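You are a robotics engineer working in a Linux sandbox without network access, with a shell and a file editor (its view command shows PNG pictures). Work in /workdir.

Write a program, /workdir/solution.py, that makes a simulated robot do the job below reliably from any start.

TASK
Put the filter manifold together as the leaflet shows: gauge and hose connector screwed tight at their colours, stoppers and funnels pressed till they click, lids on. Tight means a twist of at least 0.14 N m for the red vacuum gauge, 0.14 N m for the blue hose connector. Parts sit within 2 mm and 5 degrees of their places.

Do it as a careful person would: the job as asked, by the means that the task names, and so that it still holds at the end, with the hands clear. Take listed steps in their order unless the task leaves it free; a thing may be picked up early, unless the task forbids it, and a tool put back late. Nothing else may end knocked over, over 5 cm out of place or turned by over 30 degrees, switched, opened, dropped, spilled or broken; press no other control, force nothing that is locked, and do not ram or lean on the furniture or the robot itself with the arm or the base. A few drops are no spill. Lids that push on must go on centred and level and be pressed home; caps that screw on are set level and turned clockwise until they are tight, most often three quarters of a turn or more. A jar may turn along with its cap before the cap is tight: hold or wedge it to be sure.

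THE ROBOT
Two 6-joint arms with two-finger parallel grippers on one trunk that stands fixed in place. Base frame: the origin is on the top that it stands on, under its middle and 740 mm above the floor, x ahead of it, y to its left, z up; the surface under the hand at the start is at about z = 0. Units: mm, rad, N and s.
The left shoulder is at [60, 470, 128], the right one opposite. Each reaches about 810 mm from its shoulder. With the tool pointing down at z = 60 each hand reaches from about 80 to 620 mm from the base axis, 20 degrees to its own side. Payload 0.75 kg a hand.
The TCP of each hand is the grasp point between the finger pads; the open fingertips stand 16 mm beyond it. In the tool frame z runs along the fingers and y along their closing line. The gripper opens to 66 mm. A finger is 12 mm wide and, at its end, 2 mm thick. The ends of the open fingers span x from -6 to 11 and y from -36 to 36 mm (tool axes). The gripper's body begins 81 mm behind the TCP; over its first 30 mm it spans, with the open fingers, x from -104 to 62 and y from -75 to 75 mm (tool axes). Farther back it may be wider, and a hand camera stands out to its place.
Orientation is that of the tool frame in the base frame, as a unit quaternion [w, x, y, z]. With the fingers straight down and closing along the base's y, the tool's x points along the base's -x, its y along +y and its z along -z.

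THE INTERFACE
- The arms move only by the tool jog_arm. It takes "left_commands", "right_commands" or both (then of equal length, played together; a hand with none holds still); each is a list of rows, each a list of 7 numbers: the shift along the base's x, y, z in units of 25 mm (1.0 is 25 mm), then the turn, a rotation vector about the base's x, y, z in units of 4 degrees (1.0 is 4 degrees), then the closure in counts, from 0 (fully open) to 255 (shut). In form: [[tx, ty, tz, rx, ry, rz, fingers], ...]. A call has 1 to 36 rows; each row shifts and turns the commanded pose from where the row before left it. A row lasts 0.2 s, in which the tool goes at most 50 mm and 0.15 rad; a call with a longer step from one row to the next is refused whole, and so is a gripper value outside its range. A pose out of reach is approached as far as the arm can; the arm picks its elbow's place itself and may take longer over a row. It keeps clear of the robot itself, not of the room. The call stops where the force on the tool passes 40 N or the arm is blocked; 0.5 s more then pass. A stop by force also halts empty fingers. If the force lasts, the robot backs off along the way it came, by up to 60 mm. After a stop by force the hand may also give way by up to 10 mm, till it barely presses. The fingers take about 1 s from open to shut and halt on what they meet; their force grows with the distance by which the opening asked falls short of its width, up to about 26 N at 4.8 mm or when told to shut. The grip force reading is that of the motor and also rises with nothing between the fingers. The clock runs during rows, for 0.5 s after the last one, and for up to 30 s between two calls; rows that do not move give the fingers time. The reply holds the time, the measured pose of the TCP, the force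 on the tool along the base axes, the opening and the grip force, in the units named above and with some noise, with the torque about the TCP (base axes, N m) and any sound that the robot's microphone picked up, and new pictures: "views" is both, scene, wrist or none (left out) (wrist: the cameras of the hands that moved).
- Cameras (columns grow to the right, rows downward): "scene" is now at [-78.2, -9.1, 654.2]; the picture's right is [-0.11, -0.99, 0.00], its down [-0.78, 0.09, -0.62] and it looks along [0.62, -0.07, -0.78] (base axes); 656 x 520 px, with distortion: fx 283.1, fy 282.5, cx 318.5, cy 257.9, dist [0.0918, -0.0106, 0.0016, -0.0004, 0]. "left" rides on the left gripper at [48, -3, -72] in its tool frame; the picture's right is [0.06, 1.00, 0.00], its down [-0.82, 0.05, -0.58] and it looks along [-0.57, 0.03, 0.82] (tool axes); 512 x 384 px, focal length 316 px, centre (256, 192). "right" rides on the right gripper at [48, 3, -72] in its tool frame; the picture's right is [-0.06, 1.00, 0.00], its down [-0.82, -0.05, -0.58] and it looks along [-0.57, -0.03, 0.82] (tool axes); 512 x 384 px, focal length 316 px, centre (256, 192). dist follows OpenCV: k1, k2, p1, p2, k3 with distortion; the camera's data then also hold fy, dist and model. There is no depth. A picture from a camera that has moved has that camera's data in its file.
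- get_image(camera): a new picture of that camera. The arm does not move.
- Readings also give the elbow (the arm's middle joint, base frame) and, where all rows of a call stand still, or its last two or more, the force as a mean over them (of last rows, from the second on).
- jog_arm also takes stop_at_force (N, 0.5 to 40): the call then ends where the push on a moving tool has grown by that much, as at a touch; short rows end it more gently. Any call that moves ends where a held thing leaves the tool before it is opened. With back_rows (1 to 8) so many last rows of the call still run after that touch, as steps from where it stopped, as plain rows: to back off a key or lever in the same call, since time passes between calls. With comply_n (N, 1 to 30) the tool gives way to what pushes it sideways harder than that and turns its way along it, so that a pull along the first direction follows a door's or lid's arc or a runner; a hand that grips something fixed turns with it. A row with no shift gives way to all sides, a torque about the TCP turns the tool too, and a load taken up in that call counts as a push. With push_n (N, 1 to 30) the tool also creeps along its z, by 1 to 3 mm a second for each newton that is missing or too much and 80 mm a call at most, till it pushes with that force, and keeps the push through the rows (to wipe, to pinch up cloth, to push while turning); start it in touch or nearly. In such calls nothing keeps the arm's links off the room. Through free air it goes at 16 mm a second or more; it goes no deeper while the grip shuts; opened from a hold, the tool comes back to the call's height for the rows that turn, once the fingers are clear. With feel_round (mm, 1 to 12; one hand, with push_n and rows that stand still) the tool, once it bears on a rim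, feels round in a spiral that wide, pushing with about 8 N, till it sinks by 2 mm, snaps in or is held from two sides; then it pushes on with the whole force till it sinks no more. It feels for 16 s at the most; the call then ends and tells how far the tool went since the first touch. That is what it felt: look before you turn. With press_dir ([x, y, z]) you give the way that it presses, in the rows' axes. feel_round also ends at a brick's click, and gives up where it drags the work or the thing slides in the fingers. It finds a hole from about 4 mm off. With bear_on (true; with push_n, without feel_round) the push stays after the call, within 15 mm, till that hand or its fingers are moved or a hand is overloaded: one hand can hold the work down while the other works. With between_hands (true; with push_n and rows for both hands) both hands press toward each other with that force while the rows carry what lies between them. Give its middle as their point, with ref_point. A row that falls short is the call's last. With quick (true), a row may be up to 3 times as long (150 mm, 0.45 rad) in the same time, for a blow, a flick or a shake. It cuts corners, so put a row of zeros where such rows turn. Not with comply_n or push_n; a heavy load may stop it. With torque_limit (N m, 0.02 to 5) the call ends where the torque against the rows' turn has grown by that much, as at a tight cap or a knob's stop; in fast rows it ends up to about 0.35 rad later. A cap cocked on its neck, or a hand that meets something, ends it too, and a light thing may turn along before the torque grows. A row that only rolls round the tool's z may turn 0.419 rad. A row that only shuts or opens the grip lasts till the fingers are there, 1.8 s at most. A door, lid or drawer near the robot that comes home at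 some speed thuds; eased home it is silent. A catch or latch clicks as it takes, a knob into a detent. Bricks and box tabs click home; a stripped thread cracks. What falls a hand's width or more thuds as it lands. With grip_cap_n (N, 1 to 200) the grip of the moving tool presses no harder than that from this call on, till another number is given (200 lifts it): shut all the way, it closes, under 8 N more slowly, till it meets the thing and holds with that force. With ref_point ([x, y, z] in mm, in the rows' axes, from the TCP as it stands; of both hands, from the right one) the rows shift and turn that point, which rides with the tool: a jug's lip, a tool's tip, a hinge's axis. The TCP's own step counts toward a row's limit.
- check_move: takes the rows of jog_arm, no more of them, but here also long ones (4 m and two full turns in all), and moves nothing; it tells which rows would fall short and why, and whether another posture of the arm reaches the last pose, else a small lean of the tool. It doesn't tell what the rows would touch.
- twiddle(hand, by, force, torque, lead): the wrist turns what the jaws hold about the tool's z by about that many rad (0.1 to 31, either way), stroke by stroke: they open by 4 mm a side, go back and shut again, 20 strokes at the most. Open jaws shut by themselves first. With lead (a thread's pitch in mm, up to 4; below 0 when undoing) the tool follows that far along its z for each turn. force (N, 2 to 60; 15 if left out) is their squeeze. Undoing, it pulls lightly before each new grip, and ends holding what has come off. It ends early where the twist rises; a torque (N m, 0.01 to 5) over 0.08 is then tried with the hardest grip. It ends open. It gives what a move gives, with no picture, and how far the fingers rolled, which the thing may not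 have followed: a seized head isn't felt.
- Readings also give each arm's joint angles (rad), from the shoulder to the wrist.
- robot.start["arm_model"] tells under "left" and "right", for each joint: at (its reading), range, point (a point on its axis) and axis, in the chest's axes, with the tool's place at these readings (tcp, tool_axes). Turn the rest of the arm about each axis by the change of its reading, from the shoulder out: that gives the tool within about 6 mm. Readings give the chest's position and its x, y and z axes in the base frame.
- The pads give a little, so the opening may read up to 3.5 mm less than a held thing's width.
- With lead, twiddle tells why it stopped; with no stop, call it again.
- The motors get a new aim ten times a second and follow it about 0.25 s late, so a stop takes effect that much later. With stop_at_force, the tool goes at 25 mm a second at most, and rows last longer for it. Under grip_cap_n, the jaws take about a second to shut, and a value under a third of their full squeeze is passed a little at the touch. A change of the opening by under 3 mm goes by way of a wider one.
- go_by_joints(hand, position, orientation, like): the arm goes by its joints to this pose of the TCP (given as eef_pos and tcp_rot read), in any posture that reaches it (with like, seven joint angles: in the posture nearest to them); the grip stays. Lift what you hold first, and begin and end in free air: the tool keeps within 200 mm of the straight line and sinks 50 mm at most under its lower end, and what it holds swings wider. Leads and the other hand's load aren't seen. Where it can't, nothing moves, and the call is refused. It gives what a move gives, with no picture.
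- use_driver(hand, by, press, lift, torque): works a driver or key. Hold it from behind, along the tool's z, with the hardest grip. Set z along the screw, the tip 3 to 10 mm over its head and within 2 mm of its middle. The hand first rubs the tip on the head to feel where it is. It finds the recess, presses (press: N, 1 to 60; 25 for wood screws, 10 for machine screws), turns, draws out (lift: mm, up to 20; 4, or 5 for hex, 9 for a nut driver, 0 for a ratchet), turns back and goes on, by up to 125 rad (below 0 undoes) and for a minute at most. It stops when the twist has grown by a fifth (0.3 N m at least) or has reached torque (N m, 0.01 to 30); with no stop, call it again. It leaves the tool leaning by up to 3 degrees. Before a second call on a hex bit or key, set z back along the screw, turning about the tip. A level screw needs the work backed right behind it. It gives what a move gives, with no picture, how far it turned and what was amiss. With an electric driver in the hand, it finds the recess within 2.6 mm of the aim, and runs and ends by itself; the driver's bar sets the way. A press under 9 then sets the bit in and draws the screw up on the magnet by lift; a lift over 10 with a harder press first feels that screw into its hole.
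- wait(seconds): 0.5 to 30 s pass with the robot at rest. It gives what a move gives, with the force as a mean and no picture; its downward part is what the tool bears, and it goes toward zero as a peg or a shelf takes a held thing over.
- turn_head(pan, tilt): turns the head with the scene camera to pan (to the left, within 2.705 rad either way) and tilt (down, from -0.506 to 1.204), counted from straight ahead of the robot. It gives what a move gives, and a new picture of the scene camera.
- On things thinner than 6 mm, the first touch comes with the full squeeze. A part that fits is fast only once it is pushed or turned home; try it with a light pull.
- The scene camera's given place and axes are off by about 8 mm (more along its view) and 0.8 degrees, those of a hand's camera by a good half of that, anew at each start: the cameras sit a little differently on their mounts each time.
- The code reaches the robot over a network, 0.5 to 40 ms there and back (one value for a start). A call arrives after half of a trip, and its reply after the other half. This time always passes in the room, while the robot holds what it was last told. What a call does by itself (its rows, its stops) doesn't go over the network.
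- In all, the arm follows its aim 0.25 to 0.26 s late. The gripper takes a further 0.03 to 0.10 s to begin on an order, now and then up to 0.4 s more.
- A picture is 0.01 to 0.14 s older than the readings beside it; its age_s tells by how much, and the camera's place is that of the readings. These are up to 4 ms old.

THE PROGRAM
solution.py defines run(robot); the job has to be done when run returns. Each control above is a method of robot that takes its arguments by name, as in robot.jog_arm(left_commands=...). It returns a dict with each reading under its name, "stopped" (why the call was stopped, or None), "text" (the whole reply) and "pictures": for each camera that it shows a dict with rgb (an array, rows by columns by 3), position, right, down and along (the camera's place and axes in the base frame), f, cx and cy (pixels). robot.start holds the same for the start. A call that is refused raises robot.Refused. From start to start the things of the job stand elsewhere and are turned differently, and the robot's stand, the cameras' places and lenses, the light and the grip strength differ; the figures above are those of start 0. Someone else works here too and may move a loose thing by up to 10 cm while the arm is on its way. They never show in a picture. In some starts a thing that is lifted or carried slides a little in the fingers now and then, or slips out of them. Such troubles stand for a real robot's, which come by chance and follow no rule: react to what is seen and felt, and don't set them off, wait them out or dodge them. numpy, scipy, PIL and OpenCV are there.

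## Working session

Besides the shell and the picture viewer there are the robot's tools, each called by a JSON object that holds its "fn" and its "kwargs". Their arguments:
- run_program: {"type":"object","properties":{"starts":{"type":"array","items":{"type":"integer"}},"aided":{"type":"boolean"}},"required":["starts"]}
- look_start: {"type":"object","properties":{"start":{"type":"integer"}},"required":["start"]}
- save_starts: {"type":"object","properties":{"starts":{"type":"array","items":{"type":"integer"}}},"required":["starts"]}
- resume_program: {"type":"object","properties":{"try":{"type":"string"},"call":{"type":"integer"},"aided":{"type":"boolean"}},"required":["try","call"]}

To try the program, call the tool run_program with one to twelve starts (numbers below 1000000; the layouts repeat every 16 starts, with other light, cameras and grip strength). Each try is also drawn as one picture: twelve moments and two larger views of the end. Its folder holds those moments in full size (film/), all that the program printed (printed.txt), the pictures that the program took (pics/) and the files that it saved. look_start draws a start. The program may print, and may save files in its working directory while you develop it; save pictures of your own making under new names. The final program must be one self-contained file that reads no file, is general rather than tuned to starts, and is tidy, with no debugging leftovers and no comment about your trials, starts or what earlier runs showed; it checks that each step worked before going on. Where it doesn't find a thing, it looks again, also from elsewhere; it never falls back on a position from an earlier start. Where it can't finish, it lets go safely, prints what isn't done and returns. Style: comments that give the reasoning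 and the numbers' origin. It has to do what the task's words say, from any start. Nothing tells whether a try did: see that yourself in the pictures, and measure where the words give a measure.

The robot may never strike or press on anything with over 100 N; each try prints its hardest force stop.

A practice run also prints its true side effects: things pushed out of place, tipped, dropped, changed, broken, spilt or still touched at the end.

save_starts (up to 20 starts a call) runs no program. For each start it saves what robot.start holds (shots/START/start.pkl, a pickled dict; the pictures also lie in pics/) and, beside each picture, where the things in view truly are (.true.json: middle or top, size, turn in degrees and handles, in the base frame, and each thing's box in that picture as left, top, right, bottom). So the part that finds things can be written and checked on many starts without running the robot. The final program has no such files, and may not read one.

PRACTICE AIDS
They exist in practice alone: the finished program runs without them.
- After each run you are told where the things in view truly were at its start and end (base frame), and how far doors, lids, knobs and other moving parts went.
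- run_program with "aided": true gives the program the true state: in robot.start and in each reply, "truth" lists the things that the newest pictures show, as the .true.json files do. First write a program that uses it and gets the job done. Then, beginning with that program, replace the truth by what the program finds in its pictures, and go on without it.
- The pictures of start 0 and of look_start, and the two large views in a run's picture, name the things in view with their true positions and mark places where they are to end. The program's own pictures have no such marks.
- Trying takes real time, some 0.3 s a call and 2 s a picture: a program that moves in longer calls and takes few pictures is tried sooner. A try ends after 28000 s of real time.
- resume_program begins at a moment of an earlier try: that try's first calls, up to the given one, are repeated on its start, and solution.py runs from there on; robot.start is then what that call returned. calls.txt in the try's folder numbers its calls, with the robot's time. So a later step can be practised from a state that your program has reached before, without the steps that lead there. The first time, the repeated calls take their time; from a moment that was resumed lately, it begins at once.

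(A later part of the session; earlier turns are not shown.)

```bash
cd /workdir && cat dev/src/70_job.py
```

```text
# ---------------------------------------------------------------- the job

TURNS = rad(np.arange(0, 360, 15))
TILTS = rad([0, 10, -10, 20, -20, 30, -30, 40, -40, 50, -50, 60, -60])       # of the fingers against a part's axis
TIGHT = 0.3     # N m read at the wrist: 0.14 asked for, 0.05 of friction, and a margin; the manifold slides at 0.5

Move = namedtuple("Move", "arm part tilt")


class Job(Bench):
    def __init__(self, robot):
        super().__init__(robot)
        self.latched = dict.fromkeys(CUP_X + (-PORT_X, PORT_X), 0)
        self.tight, self.done = set(), set()

    # ---- choosing

    def pick_options(self, arm, part, tilt):
        """The least cost of gripping a loose part with this tilt, and the tool's pose for it in the part's frame."""
        opening, options = min(KINDS[part.kind].width + 14, OPEN), []
        lowest = apply(part.pose, SHAPES[part.kind].points)[:, 2].min()
        tray = cylinders(pose(part.middle() * (1, 1, 0)), [(80, -9, min(lowest, 6))])
        solids = np.r_[self.solids(part), tray]
        for turn in TURNS:
            T = levelled(part.pose) @ hold(part.kind, turn, tilt)
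            qs = [arm.solve(P) for P in (T, backed(T, 45), shifted(T, 30 * UP))]
            if all(q is not None for q in qs) and np.ptp(qs, axis=0).max() < 0.6:
                options.append((max(map(strain, qs)), (T, qs)))
        least = -3 if lowest > 45 else 1.5        # on the manifold the fingertips may have to rest on a rim
        cost, best = best_of(options, lambda o: crowding(min(clearance(arm, q, opening, solids) for q in o[1]), 8, least))
        return cost, best and inv(part.pose) @ best[0]

    def place_options(self, arm, load, seat, *but):
        """The least cost of bringing a load down onto a seat, and the seat turned about its axis to suit."""
        opening, solids, options = min(KINDS[load.kind].width + 12, OPEN), self.solids(*but), []
        for turn in TURNS:
            turned = seat @ pose(R=rot(0, 0, turn))
            T = turned @ inv(load.pose)
            qs = [arm.solve(P) for P in (T, shifted(T, (KINDS[load.kind].entry + 40) * UP), backed(T, 40))]
            if all(q is not None for q in qs) and np.ptp(qs, axis=0).max() < 0.6:
                options.append((max(map(strain, qs)), (turned, qs)))
        cost, best = best_of(options, lambda o: crowding(min(clearance(arm, q, opening, solids) for q in o[1]), 6, -3))
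        return cost, best and best[0]

    def best_move(self, parts, seat, tilts=TILTS):
        """The cheapest way to take one of these parts to a seat. A tilted grip reaches farther but is less sure."""
        kind, options = parts[0].kind, []
        for arm, tilt in itertools.product(self.arms, tilts):
            cost = self.place_options(arm, Part(kind, inv(hold(kind, 0, tilt))), seat, *parts)[0]
            options += [(cost + (tilt / 0.35) ** 2, Move(arm, part, tilt)) for part in parts]
        return best_of(options, lambda move: self.pick_options(*move)[0])

    def free_places(self):
        """A few places on the bare table, as near to both arms as may be."""
        view = self.head_view(*GLANCES[0])
        bare = TABLE[::5, ::5][disc_mean(from_above(view, tints(view)["wood"], 0), 45)[::5, ::5] > 0.93]
        bare = bare[distances(bare + 25 * UP, self.solids()[1:]) > 75]
        places = []
        for place in sorted(bare, key=lambda p: max(norm(p - arm.shoulder) for arm in self.arms)):
            if len(places) < 3 and all(norm(place - other) > 70 for other in places):
                places.append(place)
        return places

    def plan(self, parts, seat):
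        """The next move, and where on the table it ends if the part had better be gripped anew on its way."""
        cost, move = self.best_move(parts, seat)
        best, kind = (cost, move, None), parts[0].kind
        note("plan direct %.1f" % cost, move and (move.arm.side, move.part.pose[:3, 3].round(), round(np.degrees(move.tilt))))
        if cost > 7:
            for place in self.free_places():
                # Upright; or else lying with its top toward an arm, which can then stand it up.
                rests = [(lying(kind, place, 0, 0), TILTS)]
                if best[0] > 30 and KINDS[kind].leans:
                    rests += [(lying(kind, place, rad(KINDS[kind].leans[0]), bearing(arm.shoulder - place)),
                               rad(np.arange(-135, 136, 15))) for arm in self.arms]
                for rest, tilts in rests:
                    onward = self.best_move([Part(kind, rest)], seat)[0] + 3
                    if onward < best[0]:
                        cost, move = self.best_move(parts, rest, tilts)
                        note("plan by", place, "%.1f + %.1f" % (cost, onward), move and (move.arm.side, round(np.degrees(move.tilt))))
                        best = min(best, (cost + onward, move, rest), key=lambda b: b[0])
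        if best[1] is None:
            raise Trouble("no way to grip a %s" % kind)
        return best[1:]

    # ---- handling

    def close_in(self, arm, T):
        """Takes the open hand the last 18 mm along its fingers. It never backs up, which would unsettle the joints."""
        for distance in (9, 4, 0.5):
            if (inv(arm.tool()) @ T)[2, 3] > distance + 0.7:
                arm.creep(backed(T, distance))
        note("  closed in", gap(T, arm.tool()) * DEG, arm.force)

    def holds(self, arm, kind):
        return -6 < arm.width - KINDS[kind].width < 3           # the pads give by up to 3.5 mm

    def pick(self, arm, part, tilt):
        grip = self.pick_options(arm, part, tilt)[1]
        note("pick", part.kind, arm.side, "tilt %.0f" % np.degrees(tilt))
        arm.spread(KINDS[part.kind].width + 14)
        self.travel(arm, arm.solve(backed(part.pose @ grip, 45)), rest=2, views="wrist")
        seen = self.see_part(arm, part, 2, 0.03)
        if seen:
            arm.glide(backed(part.pose @ grip, 18), speed=20, rest=2, views="wrist")
            seen = self.see_part(arm, part, 1, 0.015)
        self.loose.remove(part)                   # from here on it is either in the hand or must be found again
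        if not seen:
            raise Trouble("the %s is not where it was" % part.kind)
        self.close_in(arm, part.pose @ grip)
        arm.grip(0)
        note("  gripped", arm.width)
        if not self.holds(arm, part.kind):
            raise Trouble("the fingers missed the %s" % part.kind)
        self.load = Part(part.kind, inv(grip))

    def lift(self, arm):
        arm.glide(shifted(arm.tool(), 30 * UP), speed=12, rest=2, views="wrist")
        self.see_load(arm)

    def lower(self, arm, seat, entry, push, finished):
        """Lowers the load in short steps onto a seat, with which it must be lined up from `entry` mm above.

        It ends when `finished` says so, or when the force reading has grown to `push`. Returns the height left.
        """
        T, point = seat @ inv(self.load.pose), self.load.pose[:3, 3]
        idle = 4.5                                # what friction alone reads on the way down; more in some postures
        for _ in range(40):
            miss = arm.miss(T, point)[0]
            height = -miss[2]
            if height > entry + 3:
                idle = max(idle, min(arm.force[2], 9))
            force = arm.force[2] - idle + 4.5
            note("    lower", -miss * DEG, arm.force, self.sounds)
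            if finished(height) or height < -6 or force > (push if height < 4 else min(push + 2, 13)):
                break
            if force > 6.5:
                arm.lean(T, 3.5, point)
            else:
                wavers = norm(miss[:2]) > 1 and entry + 1.5 < height < entry + 6
                step = 0.7 if wavers else np.clip((height - entry - 3) / 2, 2.5, 7)
                arm.creep(shifted(T, (height - step) * UP), point)
        # Easing off keeps the hand from springing down when it opens; pulling would undo a latch.
        for _ in range(3):
            if arm.force[2] > idle + 2.5:
                arm.lean(T, idle + 0.5 - arm.force[2], point)
                note("    ease", -arm.miss(T, point)[0] * DEG, arm.force, self.sounds)
        return height

    def release(self, arm, kind):
        self.load = None
        arm.grip(KINDS[kind].width + 12)
        arm.glide(backed(arm.tool(), 40), speed=12)

    def put_down(self, arm, rest):
        """Sets the load down on the table."""
        kind, rest = self.load.kind, self.place_options(arm, self.load, rest)[1]
        if rest is None:
            raise Trouble("no way to put the %s down" % kind)
        self.travel(arm, arm.solve(shifted(rest @ inv(self.load.pose), 35 * UP)), rest=2, views="wrist")
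        with contextlib.suppress(Trouble):        # a part that sits oddly is set down all the same
            self.see_load(arm)
        arm.glide(shifted(rest @ inv(self.load.pose), 16 * UP), speed=10, rest=2)
        self.lower(arm, rest, 2, 7, lambda height: height < -3)
        part = Part(kind, arm.tool() @ self.load.pose)
        part.cov = part.doubt(2, 0.03)
        self.loose.append(part)
        self.release(arm, kind)

    def seat(self, kind, x):
        return pose((x, 0, KINDS[kind].seat))

    def is_over(self, T, kind, x, within, above):
        """Whether a pose in the base frame is this near to a seat's axis, and no higher above the seat than this."""
        off = (inv(self.calibration.manifold @ self.seat(kind, x)) @ T)[:3, 3]
        return norm(off[:2]) < within and -10 < off[2] < above

    def clicks(self, x):
        """How many latches hold in the stack at x. Each snaps as it takes, and pops if it lets go."""
        self.latched[x] += self.sounds.count("snap") - self.sounds.count("pop")
        self.sounds.clear()
        return self.latched[x]

    def line_up(self, arm, x):
        """Brings the load over its seat, measuring both on the way. Returns the seat as it seems from there."""
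        kind = self.load.kind
        seat = self.place_options(arm, self.load, self.calibration.manifold @ self.seat(kind, x))[1]
        if seat is None:
            raise Trouble("the %s sits too oddly in the fingers" % kind)
        seat = inv(self.calibration.manifold) @ seat

        def above(M, height):
            return shifted(M @ seat @ inv(self.load.pose), (KINDS[kind].entry + height) * UP)
        self.travel(arm, arm.solve(above(self.calibration.manifold, 38)), rest=2, views="wrist")
        self.see_load(arm)
        M = self.see_manifold(arm)
        if M is None:
            # A big load hides the manifold; from beside it, it shows if it is still there.
            for side in (-1, 1):
                q = arm.solve(above(self.calibration.manifold, 70) @ pose((0, 70 * side, 0)))
                if M is None and q is not None and clearance(arm, q, arm.width, self.solids(), self.load) > 12:
                    self.travel(arm, q, rest=2, views="wrist")
                    M = self.see_manifold(arm)
            if M is None:
                self.find_manifold_again()
                M = self.calibration.manifold
            self.travel(arm, arm.solve(above(M, 38)), rest=2, views="wrist")
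            self.see_load(arm)
        arm.glide(above(M, 20), speed=10, rest=2, views="wrist")
        self.see_load(arm)
        closer = self.see_manifold(arm)
        return (M if closer is None else closer) @ seat

    def insert(self, arm, x):
        """Presses the load into its seat and lets go."""
        kind, held = self.load.kind, arm.tool() @ self.load.pose
        k = KINDS[kind]
        if self.is_over(held, kind, x, 2.2, k.entry - 1.5) and angle(held[:3, 2], UP) < rad(4):
            seat = pose(np.r_[held[:2, 3], k.seat], held[:3, :3])        # it is in, and only needs pressing home
        else:
            if self.is_over(held, kind, x, 30, k.entry + 10):
                self.lift(arm)
            seat = self.line_up(arm, x)
        self.sounds.clear()
        try:
            height = self.lower(arm, seat, k.entry, k.push, lambda height: 0 < k.latches <= self.clicks(x))
        finally:
            self.clicks(x)
            self.calibration.unsettle(2.5, 0.012)
        if height > k.entry - 2 + (kind == "frit") * 1.5:
            raise Trouble("the %s stands on the rim of its seat" % kind)
        self.fitted[kind, x] = Part(kind, self.seat(kind, x))
        self.release(arm, kind)
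        note("  released", self.sounds, self.latched)
        self.clicks(x)

    def inspect(self, kind, x):
        """Looks at a seat from the side, where height shows well. Returns the part there, in the seat's frame."""
        fitted = self.fitted.get((kind, x))
        for turn in (20, -50, 80):
            point = apply(self.calibration.manifold @ self.seat(kind, x), KINDS[kind].height * 0.6 * UP)
            arm = self.nearest_arm(point)
            if not self.look_from(arm, point, 200, turn * arm.sign, 25):
                continue
            M = self.see_manifold(arm, fitted)
            if M is None:
                self.calibration.unsettle(6, 0.03)
                continue
            view = self.screened(arm, fitted)
            part = Part(kind, M @ self.seat(kind, x))
            note("VIEW", view, arm.side, "inspect", kind, part.pose, view.screens)
            # Guided by its seat, or else askew; the latter has to be plain to see.
            fits = [view.fit(part.model(pose()), shifted(part.pose, rise * UP), part.doubt(shift, lean))
                    for rise, shift, lean in ((1, (.5, .5, 2), .008), (4, 3, .1))]
            fit = fits[fits[1].quality > fits[0].quality + 0.08]
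            note("inspect", kind, x, ["%.2f" % f.quality for f in fits], "colour %.2f" % colouring(view, kind, fit.pose),
                 [(inv(part.pose) @ f.pose)[:3, 3].round(1) for f in fits], ["%.1f" % np.degrees(angle(f.pose[:3, 2], UP)) for f in fits])
            if fit.quality * colouring(view, kind, fit.pose) > 0.45:
                return Part(kind, inv(part.pose) @ fit.pose)
        if M is None:
            self.find_manifold_again()
            raise Trouble("the manifold has moved")
        return None

    # ---- screwing

    def stroke(self, arm, kind, x, tilt):
        """The tool's poses for one clockwise stroke, 0.06 rad apart so that the torque's rise is caught in time.

        Upright, only the wrist rolls. A port too far off for that needs a tilted hand, which swings round it.
        """
        port = pose(apply(self.calibration.manifold @ self.seat(kind, x), 1.5 * UP))
        half = 0.72 if tilt else 2.4
        return [port @ wrench_hold(kind, bearing(port[:3, 3] - arm.shoulder) + turn, tilt)
                for turn in np.arange(half, -half - 0.01, -0.06)]

    def stroke_cost(self, arm, kind, x, tilt):
        poses = self.stroke(arm, kind, x, tilt)
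        qs = [arm.solve(T) for T in poses[::4] + [backed(poses[len(poses) // 2], 40)]]
        if any(q is None for q in qs):
            return np.inf
        solids = self.solids(self.fitted[kind, x])
        room = min(clearance(arm, q, KINDS[kind].width + 14, solids) for q in qs)
        return max(map(strain, qs)) / 3 + crowding(room, 5, 0) + (tilt > 0) * 2 + (tilt / 0.2) ** 2

    def tighten(self, arm):
        """Rolls on in small steps; whether the twist got high enough."""
        most = 0
        for _ in range(10):
            arm.send([arm.aim - (0, 0, 0, 0, 0, 0.025 * arm.sign)], rest=2)
            most = max(most, arm.twist)
            note("    tighten q6 %.3f twist %.2f" % (arm.q[5], arm.twist), arm.width, self.sounds)
            if most > TIGHT:
                break
        return most > 0.8 * TIGHT                 # weak fingers slip a little sooner

    def screw(self, kind, x):
        """Turns a part that rests in its port till it is tight. Home is a good three turns down."""
        options = [(self.stroke_cost(arm, kind, x, tilt), (arm, tilt))
                   for arm in self.arms for tilt in rad([0, 7, 11, 15, 20, 25])]
        cost, (arm, tilt) = min(options, key=lambda o: o[0])
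        note("screw", kind, arm.side, "tilt %.0f cost %.1f" % (np.degrees(tilt), cost))
        if cost == np.inf:
            raise Trouble("no way to turn the %s" % kind)
        poses, opening = self.stroke(arm, kind, x, tilt), KINDS[kind].width + 14
        arm.spread(opening)
        self.travel(arm, arm.solve(backed(poses[len(poses) // 2], 40)), rest=2, views="wrist")
        self.see_manifold(arm, self.fitted[kind, x])
        poses = self.stroke(arm, kind, x, tilt)
        arm.glide(backed(poses[len(poses) // 2], 18), speed=10, rest=2)
        self.close_in(arm, poses[len(poses) // 2])
        for count in range(int(32 / (0.06 * len(poses))) + 1):
            arm.move([arm.solve(T) for T in poses[len(poses) // (1 + (count == 0)) - 1::-2]], rest=2, views="wrist")
            self.see_manifold(arm, self.fitted[kind, x])
            poses = self.stroke(arm, kind, x, tilt)
            qs = [arm.solve(T) for T in poses]
            if any(q is None for q in qs):
                raise Trouble("the port has slid out of reach")
            arm.creep(poses[0], (0, 0, 10))
            note("  stroke", count, gap(poses[0], arm.tool()) * DEG, arm.force)
            arm.grip(0)
            self.calibration.unsettle(1.5, 0.008)
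            if not self.holds(arm, kind):
                raise Trouble("the fingers missed the %s" % kind)
            try:
                arm.move([arm.q + q - qs[0] for q in qs[1:]], rest=1, torque_limit=0.12)
                stopped = arm.twist > 0.15
            except Jolt:
                stopped = True
            note("    turned to %.2f twist %.2f" % (arm.q[5], arm.twist), gap(poses[-1], arm.tool()) * DEG, arm.force, arm.width, arm.reply["stopped"], self.sounds)
            tight = stopped and self.tighten(arm)
            arm.grip(opening)
            if tight:
                self.tight.add(kind)
                break
        arm.glide(backed(arm.tool(), 25), speed=12)
        arm.move([self.raised(arm, arm.q, 150)], speed=15)
        arm.anchor()

    # ---- the steps

    def fetch(self, kind, x):
        """Takes up a part for a seat; or only brings it nearer, if it has to be gripped anew."""
        parts = [part for part in self.loose if part.kind == kind]
        askew = [part for part in parts if self.is_over(part.pose, kind, x, 25, 45)]
        move, rest = self.plan(askew or parts, self.calibration.manifold @ self.seat(kind, x))
        self.pick(*move)
        if not askew or rest is not None:
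            self.lift(move.arm)
        if rest is not None:
            self.put_down(move.arm, rest)

    def check(self, kind, x, lenient):
        """Whether the part on this seat is home. If it is not, the cure is begun."""
        seen, k = self.inspect(kind, x), KINDS[kind]
        if seen is None:
            self.fitted.pop((kind, x), None)
            raise Trouble("the %s is not on its seat" % kind)
        # Half of the 2 mm and 5 degrees allowed is left for the camera's errors, unless cures have not helped.
        height, share = seen.pose[2, 3], 1 if lenient else 0.6
        centred = norm(seen.pose[:2, 3]) < 2 and angle(seen.pose[:3, 2], UP) < rad(5 * share)
        if kind in THREADED and centred and height < 5:
            if kind in self.tight and height < 2 * share:
                return True
            self.screw(kind, x)
        elif centred and height < 2 * share and (lenient or self.clicks(x) >= k.latches or not k.latches):
            return True
        else:
            del self.fitted[kind, x]
            seen.pose = self.calibration.manifold @ self.seat(kind, x) @ seen.pose
            seen.cov = seen.doubt(0.7, 0.01)
            self.loose.append(seen)
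        return False

    def recover(self, kind, x):
        """Brings the working arm into free air, and takes stock of what it holds."""
        arm = self.busy
        if arm is None:
            return
        arm.send([], rest=5)
        if self.load is not None and not self.holds(arm, kind):
            # It has slipped out. Over its seat it may well have fallen in, which the next look will tell.
            if self.is_over(arm.tool() @ self.load.pose, kind, x, 15, 90):
                self.fitted[kind, x] = Part(kind, self.seat(kind, x))
            self.load = None
        if self.load is None and arm.closure == 255:
            arm.grip(arm.width + 12)
        with contextlib.suppress(Jolt):
            arm.glide(shifted(arm.tool(), 30 * UP) if self.load else backed(arm.tool(), 30), speed=10)
        arm.move([self.raised(arm, arm.q, arm.tool()[2, 3] + 20)], speed=15)
        arm.anchor()

    def fit(self, kind, x):
        """Works on one seat till its part is seen to be home."""
        checks, troubles = 0, []
        while len(troubles) < 8 and checks < 7:
            try:
                if troubles and troubles[-1] is not None:
                    troubles[-1] = None
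                    self.recover(kind, x)
                    if self.load is not None and len(troubles) % 3 == 0:
                        self.put_down(self.busy, lying(kind, self.free_places()[0], 0, 0))
                if (kind, x) in self.fitted:
                    checks += 1
                    if self.check(kind, x, checks > 2):
                        return
                elif self.load is not None:
                    self.insert(self.busy, x)
                else:
                    if kind in self.lacking() and (troubles or all(part.kind != kind for part in self.loose)):
                        self.search(kind)
                    self.fetch(kind, x)
            except (Trouble, Jolt, self.robot.Refused) as trouble:
                note("TROUBLE", kind, x, repr(trouble))
                print("%s: %s" % (kind, trouble))
                troubles.append(trouble)
        raise Trouble("the %s will not go home" % kind)

    def assemble(self):
        for arm in self.arms:
            arm.anchor()
            self.park(arm)
        self.survey()
        for kind in KINDS:
            # The seat farthest from the parts comes first, since a tilted hand needs the room over the nearer ones.
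            source = np.mean([part.middle() for part in self.loose if part.kind == kind] or [0 * UP], 0)
            for x in sorted(SEATS[kind], key=lambda x: -norm(apply(self.calibration.manifold, (x, 0, 0)) - source)):
                note("STEP", kind, x, "clock", (self.busy or self.arms[0]).reply["clock"])
                self.fit(kind, x)
                self.done.add((kind, x))

    def stand_clear(self):
        if self.load is not None:
            self.put_down(self.busy, lying(self.load.kind, self.free_places()[0], 0, 0))
        if self.busy:
            self.park(self.busy)


def run(robot):
    job = Job(robot)
    for work in (job.assemble, job.stand_clear):
        try:
            work()
        except (Trouble, Jolt, robot.Refused) as trouble:
            print("Stopped:", trouble)
    left = [kind for kind in KINDS for x in SEATS[kind] if (kind, x) not in job.done]
    print("Not done: " + ", ".join(left) if left else "The manifold is assembled.")
```

```bash
cd /workdir && cat dev/src/10_geometry.py dev/src/20_shapes.py dev/src/25_parts.py
```

```text
"""Puts the filter manifold together.

Units are mm, rad and N. Poses are 4 x 4 matrices in the base frame. A small motion is six
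numbers: a shift, then a turn about the origin of the thing that moves, both along the base axes.
"""
import contextlib
import functools
import itertools
from collections import namedtuple

import cv2
import numpy as np

rad = np.radians
norm = np.linalg.norm
UP = np.array([0.0, 0.0, 1.0])


# ---------------------------------------------------------------- poses

def unit(v):
    return v / (norm(v, axis=-1, keepdims=True) + 1e-12)


def cross(a, b):
    return a[..., [1, 2, 0]] * b[..., [2, 0, 1]] - a[..., [2, 0, 1]] * b[..., [1, 2, 0]]


def rot(*vector):
    return cv2.Rodrigues(np.array(vector, float))[0]


def rotvec(R):
    return cv2.Rodrigues(R)[0].ravel()


def angle(a, b):
    return float(np.arccos(np.clip(unit(a) @ unit(b), -1, 1)))


def pose(p=(0, 0, 0), R=np.eye(3)):
    T = np.eye(4)
    T[:3, :3], T[:3, 3] = R, p
    return T


def inv(T):
    return pose(-T[:3, 3] @ T[:3, :3], T[:3, :3].T)


def apply(T, P):
    return np.asarray(P, float) @ T[:3, :3].T + T[:3, 3]


def nudge(T, d):
    return pose(T[:3, 3] + d[:3], rot(*d[3:]) @ T[:3, :3])


def gap(A, B):
    """The small motion that takes B to A."""
    return np.r_[A[:3, 3] - B[:3, 3], rotvec(A[:3, :3] @ B[:3, :3].T)]


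def shifted(T, d):
    return pose(T[:3, 3] + d, T[:3, :3])


def bearing(v):
    return np.arctan2(v[1], v[0])


def flattened(T):
    """The nearest pose that stands flat on the table."""
    return pose(T[:3, 3] * (1, 1, 0), rot(0, 0, bearing(T[:3, 0])))


def lever(r):
    """Turns a small motion about one point into the same motion about the point r farther on."""
    L = np.eye(6)
    L[:3, 3:] = [[0, r[2], -r[1]], [-r[2], 0, r[0]], [r[1], -r[0], 0]]
    return L


def doubt(shift, turn, about=(0, 0, 0)):
    """Covariance of a pose, from standard errors of its shift and of its turn about a point."""
    L = lever(-np.asarray(about, float))
    return L @ np.diag(np.r_[np.ones(3) * shift, np.ones(3) * turn] ** 2) @ L.T


def from_quaternion(q):
    q = unit(np.array(q, float))
    return rot(*unit(q[1:]) * 2 * np.arctan2(norm(q[1:]), q[0]))


def to_quaternion(R):
    v = rotvec(R)
    return [float(x) for x in (np.cos(norm(v) / 2), *unit(v) * np.sin(norm(v) / 2))]


# ---------------------------------------------------------------- shapes

class Lathe:
    """A solid of revolution about z.

    A row of the profile is (r, z, weight of the circle there, weight of the outline from there to
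    the next row). It runs out along the bottom, up the outside and in along the top. The weights
    say how well these edges show in a picture.
    """

    def __init__(self, *profile):
        rows = np.array(profile, float)
        self.rz, self.circles, self.outlines = rows[:, :2], rows[:, 2], rows[:-1, 3]
        self.step = np.diff(self.rz, axis=0)
        self.normal = unit(self.step[:, ::-1] * [1, -1])
        self.corner = unit(np.r_[self.normal[:1], self.normal] + np.r_[self.normal, self.normal[-1:]])
        turn = np.arange(24) * np.pi / 12
        ring = np.c_[np.cos(turn), np.sin(turn), 0 * turn]
        rings = [r * ring + z * UP for r, z in self.rz]
        self.hulls = [np.r_[a, b] for a, b, n in zip(rings, rings[1:], self.normal) if n[0] > 0.05]
        self.points = np.concatenate(self.hulls)

    def edges(self, eye, spacing):
        """Rows of (point, tangent, outward normal, weight) along the edges that eye may see."""
        def placed(turn, rz, normal, tangent, weight):
            out = np.c_[np.cos(turn), np.sin(turn), 0 * turn]
            along = cross(UP, out) if tangent is None else tangent[0] * out + tangent[1] * UP
            return np.c_[rz[:, :1] * out + rz[:, 1:] * UP, along, normal[0] * out + normal[1] * UP,
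                         0 * turn + weight]
        rows = [np.zeros((0, 10))]
        for i in np.flatnonzero(self.circles):
            count = max(10, int(2 * np.pi * self.rz[i, 0] / spacing))
            turn = np.arange(count) * 2 * np.pi / count
            rows.append(placed(turn, self.rz[i:i + 1], self.corner[i], None, self.circles[i]))
        for i in np.flatnonzero(self.outlines):
            n, count = self.normal[i], max(1, int(norm(self.step[i]) / spacing))
            grazing = (n @ self.rz[i] - n[1] * eye[2]) / (n[0] * norm(eye[:2]) + 1e-9)
            if abs(grazing) < 0.98:
                turn = np.arctan2(eye[1], eye[0]) + np.repeat([-1, 1], count) * np.arccos(grazing)
                rz = self.rz[i] + np.tile(np.arange(count) + 0.5, 2)[:, None] / count * self.step[i]
                rows.append(placed(turn, rz, n, unit(self.step[i]), self.outlines[i]))
        return np.concatenate(rows)

    def hides(self, eye, P):
        """For each point: does the ray from eye meet one of the profile's cones before it?"""
        d, z0 = P - eye, self.rz[:-1, 1]
        rise = np.where(abs(self.step[:, 1]) < 1e-3, 1e-3, self.step[:, 1])
        slope = self.step[:, 0] / rise
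        r, dr = self.rz[:-1, 0] + slope * (eye[2] - z0), slope * d[:, 2:]
        a = (d[:, :2] ** 2).sum(1)[:, None] - dr ** 2 + 1e-9
        b, c = (d[:, :2] @ eye[:2])[:, None] - r * dr, eye[:2] @ eye[:2] - r * r
        square = b * b - a * c
        t = (-b + np.sqrt(abs(square)) * np.array([-1, 1])[:, None, None]) / a
        share = (eye[2] + t * d[:, 2:] - z0) / rise
        return ((square > 0) & (t > 0) & (t < 1) & (share >= 0) & (share <= 1)).any((0, 2))


class Prism:
    """A convex solid between two polygons. The edges along the sides in `plain` are not used."""

    def __init__(self, A, B, plain=()):
        A, B, count = np.array(A, float), np.array(B, float), len(A)
        self.points = np.r_[A, B]
        self.hulls = [self.points]
        sides = [(i, (i + 1) % count) for i in range(count)]
        faces = [A, B] + [np.array([A[i], A[j], B[j], B[i]]) for i, j in sides]
        middles = np.array([f.mean(0) for f in faces])
        normals = unit(np.array([cross(f[2] - f[0], f[3] - f[1]) for f in faces]))
        self.normal = normals * np.sign(((middles - self.points.mean(0)) * normals).sum(1))[:, None]
        self.offset = (middles * self.normal).sum(1)
        self.lines = [(A[j], B[j], 2 + i, 2 + j) for i, j in sides]
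        self.lines += [(P[i], P[j], k, 2 + i) for i, j in sides if i not in plain for k, P in enumerate((A, B))]

    def edges(self, eye, spacing):
        front, rows = self.normal @ eye > self.offset, [np.zeros((0, 10))]
        for a, b, i, j in self.lines:
            if front[i] != front[j]:
                count = max(1, int(norm(b - a) / spacing))
                rest = np.r_[unit(b - a), unit(self.normal[i] + self.normal[j]), 1]
                rows.append(np.c_[a + (np.arange(count)[:, None] + 0.5) / count * (b - a), np.tile(rest, (count, 1))])
        return np.concatenate(rows)

    def hides(self, eye, P):
        rate = (P - eye) @ self.normal.T + 1e-9
        t = (self.offset - self.normal @ eye) / rate
        return np.where(rate < 0, t, 0).max(1) < np.where(rate > 0, t, 1).min(1).clip(max=1)


def box(x, y, z):
    return [(x[0], y[0], z), (x[1], y[0], z), (x[1], y[1], z), (x[0], y[1], z)]


# All sizes below were measured by fitting these outlines to close pictures from many sides.
# A model is a list of (solid, its pose in the model). A part's origin is the middle of its bottom.
CUP_X, PORT_X = (-82.8, 0.0, 82.8), 138.3        # along the manifold, from its red to its blue end
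CUP = Lathe((0, 47.4, 0, 0), (14, 49.4, 0, 0), (18, 51.4, .5, 1), (18, 75, 1, 0), (16.6, 75, 0, 0),
            (15, 73.9, 1, 0), (15, 54, 0, 0), (0, 54, 0, 0))
PORT = Lathe((0, 36, 0, 0), (11.1, 36, 0, 0), (11.1, 49.4, 1, 1), (11.1, 59.2, 1, 0), (11.1, 62, 1, 0),
             (6.1, 62, 0, 0), (5.4, 61.3, 1, 0), (5.4, 50, 0, 0), (0, 50, 0, 0))
TUBE = Lathe((0, -150, 0, 0), (12.5, -150, 0, 0), (12.5, -125, 0, .5), (12.5, 125, 0, 0), (12.5, 150, 0, 0),
             (0, 150, 0, 0))
FOOT = Prism(*([(x, *yz) for yz in ((-60, 3), (60, 3), (60, 13.5), (20, 47.5), (-20, 47.5), (-60, 13.5))]
               for x in (-4.5, 4.5)), plain=[0])
MANIFOLD = ([(CUP, pose((x, 0, 0))) for x in CUP_X] + [(PORT, pose((s * PORT_X, 0, 0))) for s in (-1, 1)]
            + [(FOOT, pose((s * 156.5, 0, 0))) for s in (-1, 1)] + [(TUBE, pose((0, 0, 30), rot(0, np.pi / 2, 0)))])

# The leaflet's board leans back by 30 degrees. Its origin is the middle of its foot.
BOARD = [(Prism(box((0, 3), (-214, 214), 0), box((0, 3), (-214, 214), 297)), pose(R=rot(0, rad(30), 0)))]

SHAPES = dict(
    gauge=Lathe((0, 0, 0, 0), (3.5, 0, 0, 0), (4.5, 1, .5, 1), (4.5, 10, 0, 0), (8.7, 10, .5, .5), (8.7, 22.3, 0, 0),
                (19.9, 22.3, 0, 0), (21, 23.4, 1, 1), (21, 40.9, 1, 0), (19.9, 42, 0, 0), (18.9, 42, 1, 0),
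                (0, 42, 0, 0)),
    connector=Lathe((0, 0, 0, 0), (3.4, 0, .7, 0), (4.4, 1, 0, 1), (4.4, 9.5, 0, 0), (12.8, 9.5, 1, 1),
                    (12.8, 25, 1, 0), (4, 25, 0, 0), (5.2, 28.5, 0, .6), (5.2, 43, 0, .6), (4.1, 49.7, 1.5, 0),
                    (0, 49.7, 0, 0)),
    stopper=Lathe((0, 0, 0, 0), (12, 0, .5, 1), (14.55, 3.4, .5, 1), (14.55, 14.6, 0, 0), (18, 14.6, 1, 1),
                  (18, 25, 1, 0), (7.35, 25, 1, 0), (5.3, 23.2, 1, 0), (5.3, 1, 0, 0), (0, 1, 0, 0)),
    base=Lathe((0, 0, 0, 0), (3.9, 0, 0, 0), (4.9, 1, .5, 1), (4.9, 25, 0, 0), (10.8, 25, 1, 1), (10.8, 28.6, 0, 1),
               (26, 38, 1, 1), (26, 50.5, 1, 0), (23.7, 50.5, 1, 0), (23.4, 46, .5, 0), (0, 46, 0, 0)),
    frit=Lathe((0, 0, 0, 0), (21.5, 0, 0, 0), (22, 1.5, 1, 1), (22, 9, 1, 0), (0, 9, 0, 0)),
    funnel=Lathe((26.5, 0, 0, 0), (30, 0, 1, 1), (30, 14.7, .5, 0), (27.4, 14.8, 0, 1), (29.1, 78, 1, 0),
                 (26.6, 78, 1, 0), (25, 14, 0, 0), (26.5, 0, 0, 0)),
    lid=Lathe((0, 0, 0, 0), (24, 0, 0, 0), (24, 6, 0, 0), (30, 6, 0, 0), (30, 8.5, 1, 0), (7.9, 9.6, 1, 1),
              (7.9, 23.5, 1, 0), (6.5, 25, .5, 0), (0, 25, 0, 0)))

# A finger in the tool frame, with its tip's inner face at y = 0: a wedge, and the bow behind it.
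TIP_X, TIP_Z = 4.6, 15.4                          # the middle of the tip's edge
FINGER = Prism(box((-0.4, 9.6), (-0.07, 1.67), TIP_Z), box((-20.25, 20.6), (5.4, 26), -40))
BOW = Prism(box((-20, 23), (5, 22), -37), box((-25, 31), (6, 27), -52))


def fingers(opening):
    mirrors = [np.diag([1.0, s, 1, 1]) @ pose((0, opening / 2, 0)) for s in (-1, 1)]
    return [(solid, T) for T in mirrors for solid in (FINGER, BOW)]


def moved(model, T):
    return [(solid, T @ S) for solid, S in model]


# ---------------------------------------------------------------- the parts

# width: the diameter that is gripped; height: where that is on the axis; depth: how far the fingertips go past it.
# seat: the height of its bottom over the table when it is home; entry: how much higher it first meets its seat.
# push: the force reading at which pressing ends; latches: how many clicks its stack has given once it is home.
# leans: in degrees, how it lies when it has fallen over; bulk: cylinders (radius, from z, to z) that hold it.
# marks: its coloured pieces (tint, from z, to z, the share of their picture that surely shows the tint).
Kind = namedtuple("Kind", "width height depth seat entry push latches leans bulk marks")
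KINDS = dict(                                      # in the leaflet's order
    gauge=Kind(42, 33, 6, 54, 8, 8, 0, (90, 55), [(9, 0, 22), (21, 22, 42)], [("red", 23, 42, .1)]),
    connector=Kind(25.6, 18, 5, 54, 8, 8, 0, (90, 70, 110), [(5, 0, 50), (13, 10, 25)],
                   [("blue", 10, 25, .85), ("amber", 0, 9, .3)]),
    stopper=Kind(36, 22, 3.5, 61.7, 13, 22, 1, (75,), [(15, 0, 15), (18, 15, 25)], [("blue", 0, 25, .8)]),
    base=Kind(52, 45, 6, 60.3, 27, 9, 0, (60,), [(5, 0, 25), (18, 25, 34), (26, 34, 50.5)], [("white", 0, 51, .1)]),
    frit=Kind(44, 7.5, 2.5, 106.5, 5, 7, 0, (), [(22, 0, 9)], [("white", 0, 9, .3)]),
    funnel=Kind(57.6, 66, 6, 103.5, 8, 25, 2, (90,), [(30, 0, 78)], [("amber", 0, 78, .25)]),
    lid=Kind(15.8, 18.5, 5, 173.5, 7.5, 9, 0, (), [(30, 0, 9.5), (8, 9, 25)], [("dark", 10, 25, .5)]))
SEATS = dict({kind: CUP_X for kind in KINDS}, gauge=(-PORT_X,), connector=(PORT_X,))
THREADED = dict(gauge=31, connector=18)           # where they are gripped for screwing


class Part:
    """A part and its pose: in the base frame if loose, in the tool's if held, in the manifold's if fitted."""

    def __init__(self, kind, T, cov=None):
        self.kind, self.pose, self.cov = kind, T, cov

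    def model(self, T=None):
        return [(SHAPES[self.kind], self.pose if T is None else T)]

    def middle(self):
        return apply(self.pose, KINDS[self.kind].height * UP)

    def doubt(self, shift, turn):
        return doubt(shift, turn, self.middle() - self.pose[:3, 3])


def lying(kind, place, lean, turn):
    """The pose of a part that rests at a place, with its axis leaning toward the compass direction `turn`."""
    R = rot(0, 0, turn) @ rot(0, lean, 0)
    middle = np.mean(KINDS[kind].marks[0][1:3]) * R[:, 2]          # of its main colour, by which it is found
    return pose(np.r_[(place - middle)[:2], place[2] - (SHAPES[kind].points @ R[2]).min()], R)
```

```bash
cd /workdir && cat dev/src/40_arm.py dev/src/50_plan.py
```

```text
# ---------------------------------------------------------------- the arms

# Link lengths, from robot.start["arm_model"]. The upper arm stands BEND off its joint's zero.
UPPER_ARM, BEND, FOREARM, HAND = 305.94, 0.1974, 300.0, 199.7
OPEN = 66.0
# Joint ranges with some room to spare. The wrist stays bent one way, clear of where its two rolls line up.
LOWEST = np.array([-2.9, -1.7, 0.15, -2.6, 0.3, -2.9])
HIGHEST = np.array([2.9, 1.15, 3.0, 2.6, 2.12, 2.9])
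# Friction keeps a joint behind its command by about this, rising and falling; refined as the arm moves.
TRAIL = np.array([[2.5, 10, 3, 3, 2, 3], [-2.5, -10, -11, -2, -4, -3]]) * 1e-3
# Sag and friction of the shoulder grow with the weight's lever, here in lengths of the upper arm.
SAG = np.outer((-0.014, -0.030), (0, 1, 0, 0, 0, 0))
# The joints' stiffness in N mm per rad, from the lag and the force when the fingers press on the table.
STIFFNESS = np.array([60, 240, 230, 20, 85, 10]) * 1e3
# In a fine move these errors count alike: sideways, height, tilt, and roll, which round parts hardly mind.
CARE = np.array([0.2, 0.2, 1.5, 0.01, 0.01, 0.06])
PADS = (TIP_X, 0, 10)                             # where the fingers hold things, in the tool frame


class Jolt(Exception):
    """A move did not run to its end."""


class Arm:
    """One arm: its true pose as far as it is known, and moves that allow for the joints' friction."""

    def __init__(self, robot, side, sounds):
        self.robot, self.side, self.sounds = robot, side, sounds
        self.sign = 1 if side == "left" else -1
        self.mirror = np.diag([1.0, -self.sign, 1, 1])       # the left arm mirrors the right one
        self.shoulder = np.array([60.0, 470 * self.sign, 128])
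        # What the calibration finds: the joints' zero errors, the stand's pose, the camera's pose on the hand.
        self.offsets, self.stand = np.zeros(6), pose(self.shoulder)
        self.read(robot.start)
        self.mount = inv(self.read_pose) @ camera_pose(robot.start["pictures"][side])
        self.aim, self.heading, self.trail = self.q.copy(), np.zeros(6), TRAIL.copy()
        self.closure = 0

    def read(self, reply):
        self.reply = reply
        self.q = np.delete(reply[self.side + "_joint angles"], 2)        # the third reading is no joint
        self.read_pose = pose(reply[self.side + "_eef_pos"], from_quaternion(reply[self.side + "_tcp_rot"]))
        self.width = reply[self.side + "_width"]
        self.sounds += str(reply.get("heard", "")).replace(",", " ").split()
        self.force = np.array(reply.get(self.side + "_mean force", reply[self.side + "_ft_force"]))
        self.twist = -self.read_pose[:3, 2] @ reply[self.side + "_torque"]      # against a clockwise turn

    def chain(self, q, stand):
        """The tool's pose, the joints' axes and a point on each axis."""
        waist = rot(0, 0, q[0])
        elbow = waist @ [np.sin(q[1] + BEND), 0, np.cos(q[1] + BEND)] * UPPER_ARM
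        fore = waist @ rot(0, q[1] + q[2], 0)
        wrist = elbow + fore[:, 2] * FOREARM
        rolled = fore @ rot(0, 0, q[3])
        R = rolled @ rot(0, q[4], 0) @ rot(0, 0, q[5])
        axes = np.array([UP, waist[:, 1], waist[:, 1], fore[:, 2], rolled[:, 1], R[:, 2]])
        frame = stand @ self.mirror
        return (frame @ pose(wrist + R[:, 2] * HAND, R) @ self.mirror, -self.sign * axes @ frame[:3, :3].T,
                apply(frame, [0 * UP, 0 * UP, elbow, wrist, wrist, wrist]))

    def nominal(self, q):
        return self.chain(q, pose(self.shoulder))[0]

    def true(self, q):
        return self.chain(q + self.offsets, self.stand)

    def tool(self):
        """The tool's true pose. The pose reading is finer than the joint readings, so it is the one corrected."""
        return self.true(self.q)[0] @ inv(self.nominal(self.q)) @ self.read_pose

    def jacobian(self, q, point):
        _, axes, points = self.true(q)
        return np.c_[cross(axes, point - points), axes].T

    def solve(self, T):
        """The joint readings at which the tool truly has this pose, or None."""
        T = self.mirror @ inv(self.stand) @ T @ self.mirror
        wrist = T[:3, 3] - T[:3, 2] * HAND
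        d = norm(wrist)
        if not 170 < d < UPPER_ARM + FOREARM - 6:
            return None
        slope = np.arctan2(norm(wrist[:2]), wrist[2])
        upper = slope - np.arccos((UPPER_ARM ** 2 + d * d - FOREARM ** 2) / (2 * UPPER_ARM * d)) - BEND
        fore = slope + np.arccos((FOREARM ** 2 + d * d - UPPER_ARM ** 2) / (2 * FOREARM * d))
        waist = np.arctan2(wrist[1], wrist[0])
        W = rot(0, -fore, 0) @ rot(0, 0, -waist) @ T[:3, :3]
        q = np.array([waist, upper, fore - upper, np.arctan2(W[1, 2], W[0, 2]), np.arccos(W[2, 2].clip(-1, 1)),
                      np.arctan2(W[2, 1], -W[2, 0])]) - self.offsets
        return q if (q > LOWEST).all() and (q < HIGHEST).all() else None

    def line(self, A, B):
        """Joint readings along the straight way from pose A to pose B, or None."""
        d = gap(B, A)
        count = int(max(norm(d[:3]) / 20, norm(d[3:]) / 0.1)) + 1
        qs = [self.solve(nudge(A, d * (k + 1) / count)) for k in range(count)]
        if all(q is not None for q in qs) and abs(np.diff(qs, axis=0)).max(initial=0) < 0.5:
            return qs

    def send(self, aims, speed=40.0, rest=0, **options):
        """Commands these joint values in turn, at up to `speed` mm a row, and rests for some rows."""
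        rows = []
        for aim in aims:
            for count in itertools.count(1):
                poses = [self.nominal(q) for q in np.linspace(self.aim, aim, count + 1)]
                steps = [gap(B, A) for A, B in zip(poses, poses[1:])]
                if all(norm(d[:3]) <= speed and norm(d[3:]) <= 0.14 for d in steps):
                    break
            rows += [[*map(float, np.r_[d[:3] / 25, d[3:] / rad(4)]), self.closure] for d in steps]
            self.aim = np.array(aim)
        rows += [[0] * 6 + [self.closure]] * rest
        while rows:
            extra = {name: value for name, value in options.items() if name != "views" or len(rows) <= 36}
            self.read(self.robot.jog_arm(**{self.side + "_commands": rows[:36]}, **extra))
            rows = rows[36:]
            if self.reply["stopped"] or "out of reach" in self.reply["text"]:
                self.aim, self.heading = self.q.copy(), np.zeros(6)      # the robot now commands what it measures
                raise Jolt(self.reply["stopped"] or "out of reach")

    def trails(self, q):
        return self.trail + SAG * (np.sin([q[1] + BEND, q[1] + q[2], q[1] + q[2] + q[4]]) @ (1, 0.55, 0.2))

    def move(self, qs, **options):
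        """Goes through these joint readings. A joint that turns round or goes far is led by its trail."""
        lead, last, turned, aims = self.aim - self.q, self.q, self.q, []
        for q in qs:
            way = np.sign(q - last) * (abs(q - last) > 5e-4)             # less is within the readings' step
            reverses = (way != 0) & (way != self.heading)
            turned, self.heading = np.where(reverses, last, turned), np.where(reverses, way, self.heading)
            lead = np.where(reverses | (abs(q - turned) > 0.03), np.where(self.heading > 0, *self.trails(q)), lead)
            last = np.where(way != 0, q, last)
            aims.append(last + lead)
        self.send(aims, **options)
        for row, expected, way in zip(self.trail, self.trails(self.q), (1, -1)):
            ran = (self.heading == way) & ((self.q - turned) * way > 0.02)
            row += 0.25 * ran * (self.aim - self.q - expected).clip(-0.01, 0.01)

    def glide(self, T, **options):
        qs = self.line(self.tool(), T)
        if qs is None:
            raise Jolt("no straight way")
        self.move(qs, **options)

    def miss(self, T, point):
        """What a point of the tool lacks of pose T, and how it follows the joints."""
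        tool = self.tool()
        return gap(T @ pose(point), tool @ pose(point)), self.jacobian(self.q, apply(tool, point))

    def creep(self, T, point=PADS, **options):
        """A fine move toward pose T, in which one point of the tool matters most.

        The shoulder sticks over 15 mm at the tool when it turns round, and the elbow over 5 mm. So
        they rather stand still, and the wrist takes up the error with a slight tilt.
        """
        miss, J = self.miss(T, point)
        miss, J = miss / CARE, J / CARE[:, None]
        steps = [np.linalg.lstsq(J * (1, a, b, 1, 1, 1), miss, rcond=None)[0] for a in (1, 0) for b in (1, 0)]
        step = min(steps, key=lambda d: norm(J @ d - miss) ** 2 + (d * self.heading < -5e-4) @ (0, 3, 2, 0, 0, 0))
        self.move([self.q + step], **{"speed": 8, "rest": 1, **options})

    def lean(self, T, force, point=PADS, **options):
        """Presses straight down by so much harder, and steers sideways toward pose T so as not to bend the work.

        A command that merely lies deeper would push sideways as well, since the joints give unequally.
        """
        miss, J = self.miss(T, point)
        steer = np.linalg.solve(J, miss * (0.6, 0.6, 0, 0.4, 0.4, 0))
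        self.send([self.aim + steer - force * J[2] / STIFFNESS], **{"speed": 5, "rest": 2, **options})

    def slacken(self, **options):
        """Commands the middle of each joint's play, so that the hand neither drifts nor pushes."""
        self.heading = np.zeros(6)
        self.send([self.q + self.trails(self.q).mean(0)], **{"speed": 5, "rest": 1, **options})

    def anchor(self):
        """Rows only shift the command; this sets it outright, so that it is known. For free air."""
        aim = self.q + self.trails(self.q).mean(0)
        T = self.nominal(aim)
        self.read(self.robot.go_by_joints(hand=self.side, position=T[:3, 3].tolist(), orientation=to_quaternion(T[:3, :3]),
                                          like=np.insert(self.q, 2, 0).tolist()))
        self.aim, self.heading = aim, np.zeros(6)

    def spread(self, opening):
        """Sets the opening that the next rows ask for."""
        self.closure = int(round(255 * (1 - min(opening, OPEN) / OPEN)))

    def grip(self, opening):
        self.spread(opening)
        self.send([], rest=3)
        self.send([], rest=1)                     # the gripper may be up to half a second late

    def view(self):
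        """What the hand's camera shows now, with the fingers blanked out."""
        if self.side not in (self.reply.get("pictures") or {}):
            self.read(self.robot.get_image(camera=self.side))
        tool = self.tool()
        view = View(self.reply["pictures"][self.side], tool @ self.mount)
        view.hidden = view.shadow(moved(fingers(self.width), tool), 5)
        return view


# ---------------------------------------------------------------- calibration

class Calibration:
    """A Kalman filter over the errors of both arms and the head camera, and over the manifold's pose.

    Each arm has 18 numbers: joint zeros, camera mount and stand. Then come six for the head camera
    and six for the manifold, which serves as the calibration target.
    """
    FIRST = dict(left=0, right=18)
    HEAD, PLACE = np.s_[36:42], np.s_[42:48]
    FLAT = np.array([1, 1, 0.02, 0.02, 0.02, 1])                 # the manifold stands flat on the table

    def __init__(self, arms):
        self.arms, self.head, self.manifold = arms, pose(), None
        arm = [.025, .01, .01, .05, .025, .04] + [5, 5, 6] + [.01] * 3 + [1, 1, 2.5, .006, .006, .001]
        self.cov = np.diag(np.array(arm * 2 + [8, 8, 12] + [.014] * 3 + [1] * 6) ** 2)

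    def put_manifold(self, T, shift, turn):
        self.manifold = flattened(T)
        self.cov[self.PLACE], self.cov[:, self.PLACE] = 0, 0
        self.unsettle(shift, turn)

    def unsettle(self, shift, turn):
        """The manifold is light, so it may have slid whenever it was touched."""
        self.cov[self.PLACE, self.PLACE] += doubt(shift * self.FLAT[:3], turn * self.FLAT[3:])

    def effect(self, view, point, arm=None, rides=False):
        """How each error seems to move a thing at `point`, which stands still or rides with the hand."""
        J = np.zeros((6, 48))
        camera = -lever(point - view.pose[:3, 3])
        if arm is None:
            J[:, self.HEAD] = camera @ np.kron(np.eye(2), (view.pose @ inv(self.head))[:3, :3])
            return J
        i = self.FIRST[arm.side]
        J[:, i + 6:i + 12] = camera @ np.kron(np.eye(2), arm.tool()[:3, :3])
        if not rides:
            J[:, i:i + 6], J[:, i + 12:i + 18] = -arm.jacobian(arm.q, point), -lever(point - arm.shoulder)
        return J

    def measure(self, view, model, T, J, noise, least, hidden=None):
        """Fits a model that is expected at T and, if the fit is good, learns from where it shows."""
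        cov = J @ self.cov @ J.T
        cov = cov + np.diag(cov.diagonal()) * 0.05 ** 2 + noise      # J itself is off by some 5 %
        fit = view.fit(model, T, cov, hidden)
        if fit.quality < least:
            return None
        gain = self.cov @ J.T @ np.linalg.inv(cov)
        d = gain @ gap(fit.pose, T)
        self.cov = self.cov - gain @ (cov - fit.cov) @ gain.T
        for arm in self.arms:
            joints, mount, stand = d[self.FIRST[arm.side]:][:18].reshape(3, 6)
            arm.offsets, arm.mount, arm.stand = arm.offsets + joints, nudge(arm.mount, mount), nudge(arm.stand, stand)
        self.head = nudge(self.head, d[self.HEAD])
        if self.manifold is not None:
            self.manifold = nudge(self.manifold, d[self.PLACE])
        return fit

    def see_fingers(self, arm):
        view, tool = arm.view(), arm.tool()
        bows = view.shadow(moved(fingers(arm.width)[1::2], tool), 12)        # only the wedges are exact
        return self.measure(view, fingers(arm.width)[::2], tool, self.effect(view, tool[:3, 3], arm, True),
                            doubt(0.2, 0.003), 0.85, bows)

    def see_manifold(self, view, model, arm=None):
        """Returns the manifold's pose as it seems from this view, which is what counts for a hand near by."""
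        J = self.effect(view, self.manifold[:3, 3], arm)
        J[:, self.PLACE] = np.eye(6)
        # What no calibration explains: 0.5 mm and 0.15 degrees at the hand.
        noise = doubt(0.5, 0.003, view.pose[:3, 3] - self.manifold[:3, 3])
        return self.measure(view, model, self.manifold, J, noise, 0.5)


# ---------------------------------------------------------------- room and reach

DOWN = np.diag([-1.0, 1, -1])                     # the tool's axes with the fingers straight down
# Balls (x, y, z, radius) that hold a finger, and the hand with its camera and housing.
FINGER_BALLS = np.array([(0, 1, 15, .6), (4.6, 1, 15, .6), (9.2, 1, 15, .6), (0, 3.5, 6, 3), (9, 3.5, 6, 3),
                         (-2, 6, -4, 4.5), (9, 6, -4, 4.5), (-5, 10, -17, 7), (10, 10, -17, 7), (-11, 15, -36, 11),
                         (13, 15, -36, 11), (-13, 17, -56, 14), (18, 17, -54, 14)])
HAND_BALLS = np.array([(x, y, -99, 20) for x in (-11, 11) for y in (-60, -30, 0, 30, 60)]
                      + [(52, 0, -82, 15), (35, 0, -85, 9), (-84, 0, -120, 33), (-50, 0, -125, 20),
                         (0, 0, -130, 34), (0, 0, -165, 40), (0, 0, -200, 45)])


def levelled(T):
    """The same pose of a round thing, turned about its axis so that its y axis is level."""
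    y = unit(cross(UP, T[:3, 2] + 1e-6))
    return pose(T[:3, 3], np.c_[cross(y, T[:3, 2]), y, T[:3, 2]])


def hand_axes(turn, tilt):
    """The tool's axes with the fingers tilted from straight down toward the compass direction `turn`."""
    return rot(0, 0, turn) @ rot(0, -tilt, 0) @ DOWN


def hold(kind, turn, tilt):
    """The tool's pose in the frame of a part that it grips."""
    R, k = hand_axes(turn, tilt), KINDS[kind]
    return pose(k.height * UP - R @ (TIP_X, 0, TIP_Z - k.depth), R)


def wrench_hold(kind, turn, tilt):
    """A deeper grip for screwing, with the part on the axis of the wrist's roll, so that the arm can stand still."""
    R = hand_axes(turn, tilt)
    return pose(THREADED[kind] * UP - R @ (0, 0, TIP_Z - 6), R)


def backed(T, distance):
    return T @ pose(-distance * UP)


def cylinders(T, bulk):
    """Rows of (middle, axis, radius, half length)."""
    return [np.r_[apply(T, (a + b) / 2 * UP), T[:3, 2], r, (b - a) / 2] for r, a, b in bulk]


def distances(points, solids):
    """From each point to the nearest of these cylinders; below zero inside one."""
    d = points[:, None] - solids[:, :3]
    along = (d * solids[:, 3:6]).sum(2)
    out = np.sqrt(np.maximum((d * d).sum(2) - along ** 2, 0)) - solids[:, 6]
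    along = abs(along) - solids[:, 7]
    return (np.hypot(out.clip(0), along.clip(0)) + np.maximum(out, along).clip(max=0)).min(1)


def clearance(arm, q, opening, solids, load=None):
    """The least distance from the hand, the forearm and the load (a part in the tool frame) to the solids."""
    T, _, joints = arm.true(q)
    finger = FINGER_BALLS + (0, opening / 2, 0, 0)
    balls = np.r_[finger, finger * (1, -1, 1, 1), HAND_BALLS]
    if load is not None:
        rim = apply(load.pose, SHAPES[load.kind].points[::3])
        balls = np.r_[balls, np.c_[rim, np.zeros(len(rim))]]
    points = np.r_[apply(T, balls[:, :3]), np.linspace(joints[3], joints[2], 6)[1:4]]
    # Holders and hoses aren't modelled. They are up to 31 mm high, and only the fingers may go lower.
    overhead = (apply(T, HAND_BALLS[:, :3])[:, 2] - HAND_BALLS[:, 3]).min() - 31
    return min((distances(points, solids) - np.r_[balls[:, 3], 35, 35, 35]).min(), overhead)


def strain(q):
    """How awkward a posture is: a stretched arm sags, and a straight or far-rolled wrist has no room to correct."""
    def over(x):
        return max(x, 0) ** 2
    return (over((0.95 - q[2]) / 0.3) + over((q[2] - 2.7) / 0.2) + over((0.65 - q[4]) / 0.2) + over((q[4] - 1.9) / 0.15)
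            + over((abs(q[5]) - 2.4) / 0.3) + 0.6 * q[3] ** 2 + 0.03 * q[5] ** 2)


def best_of(options, penalty):
    """Of (cost, item) pairs, the one with the least cost plus penalty. Penalties are slow, so few are reckoned."""
    best = (np.inf, None)
    for cost, item in sorted(options, key=lambda o: o[0]):
        if cost >= best[0]:
            break
        best = min(best, (cost + penalty(item), item), key=lambda o: o[0])
    return best


def crowding(room, enough=8.0, least=1.5):
    return np.inf if room < least else 6 * (max(enough - room, 0) / (enough - least)) ** 2
```

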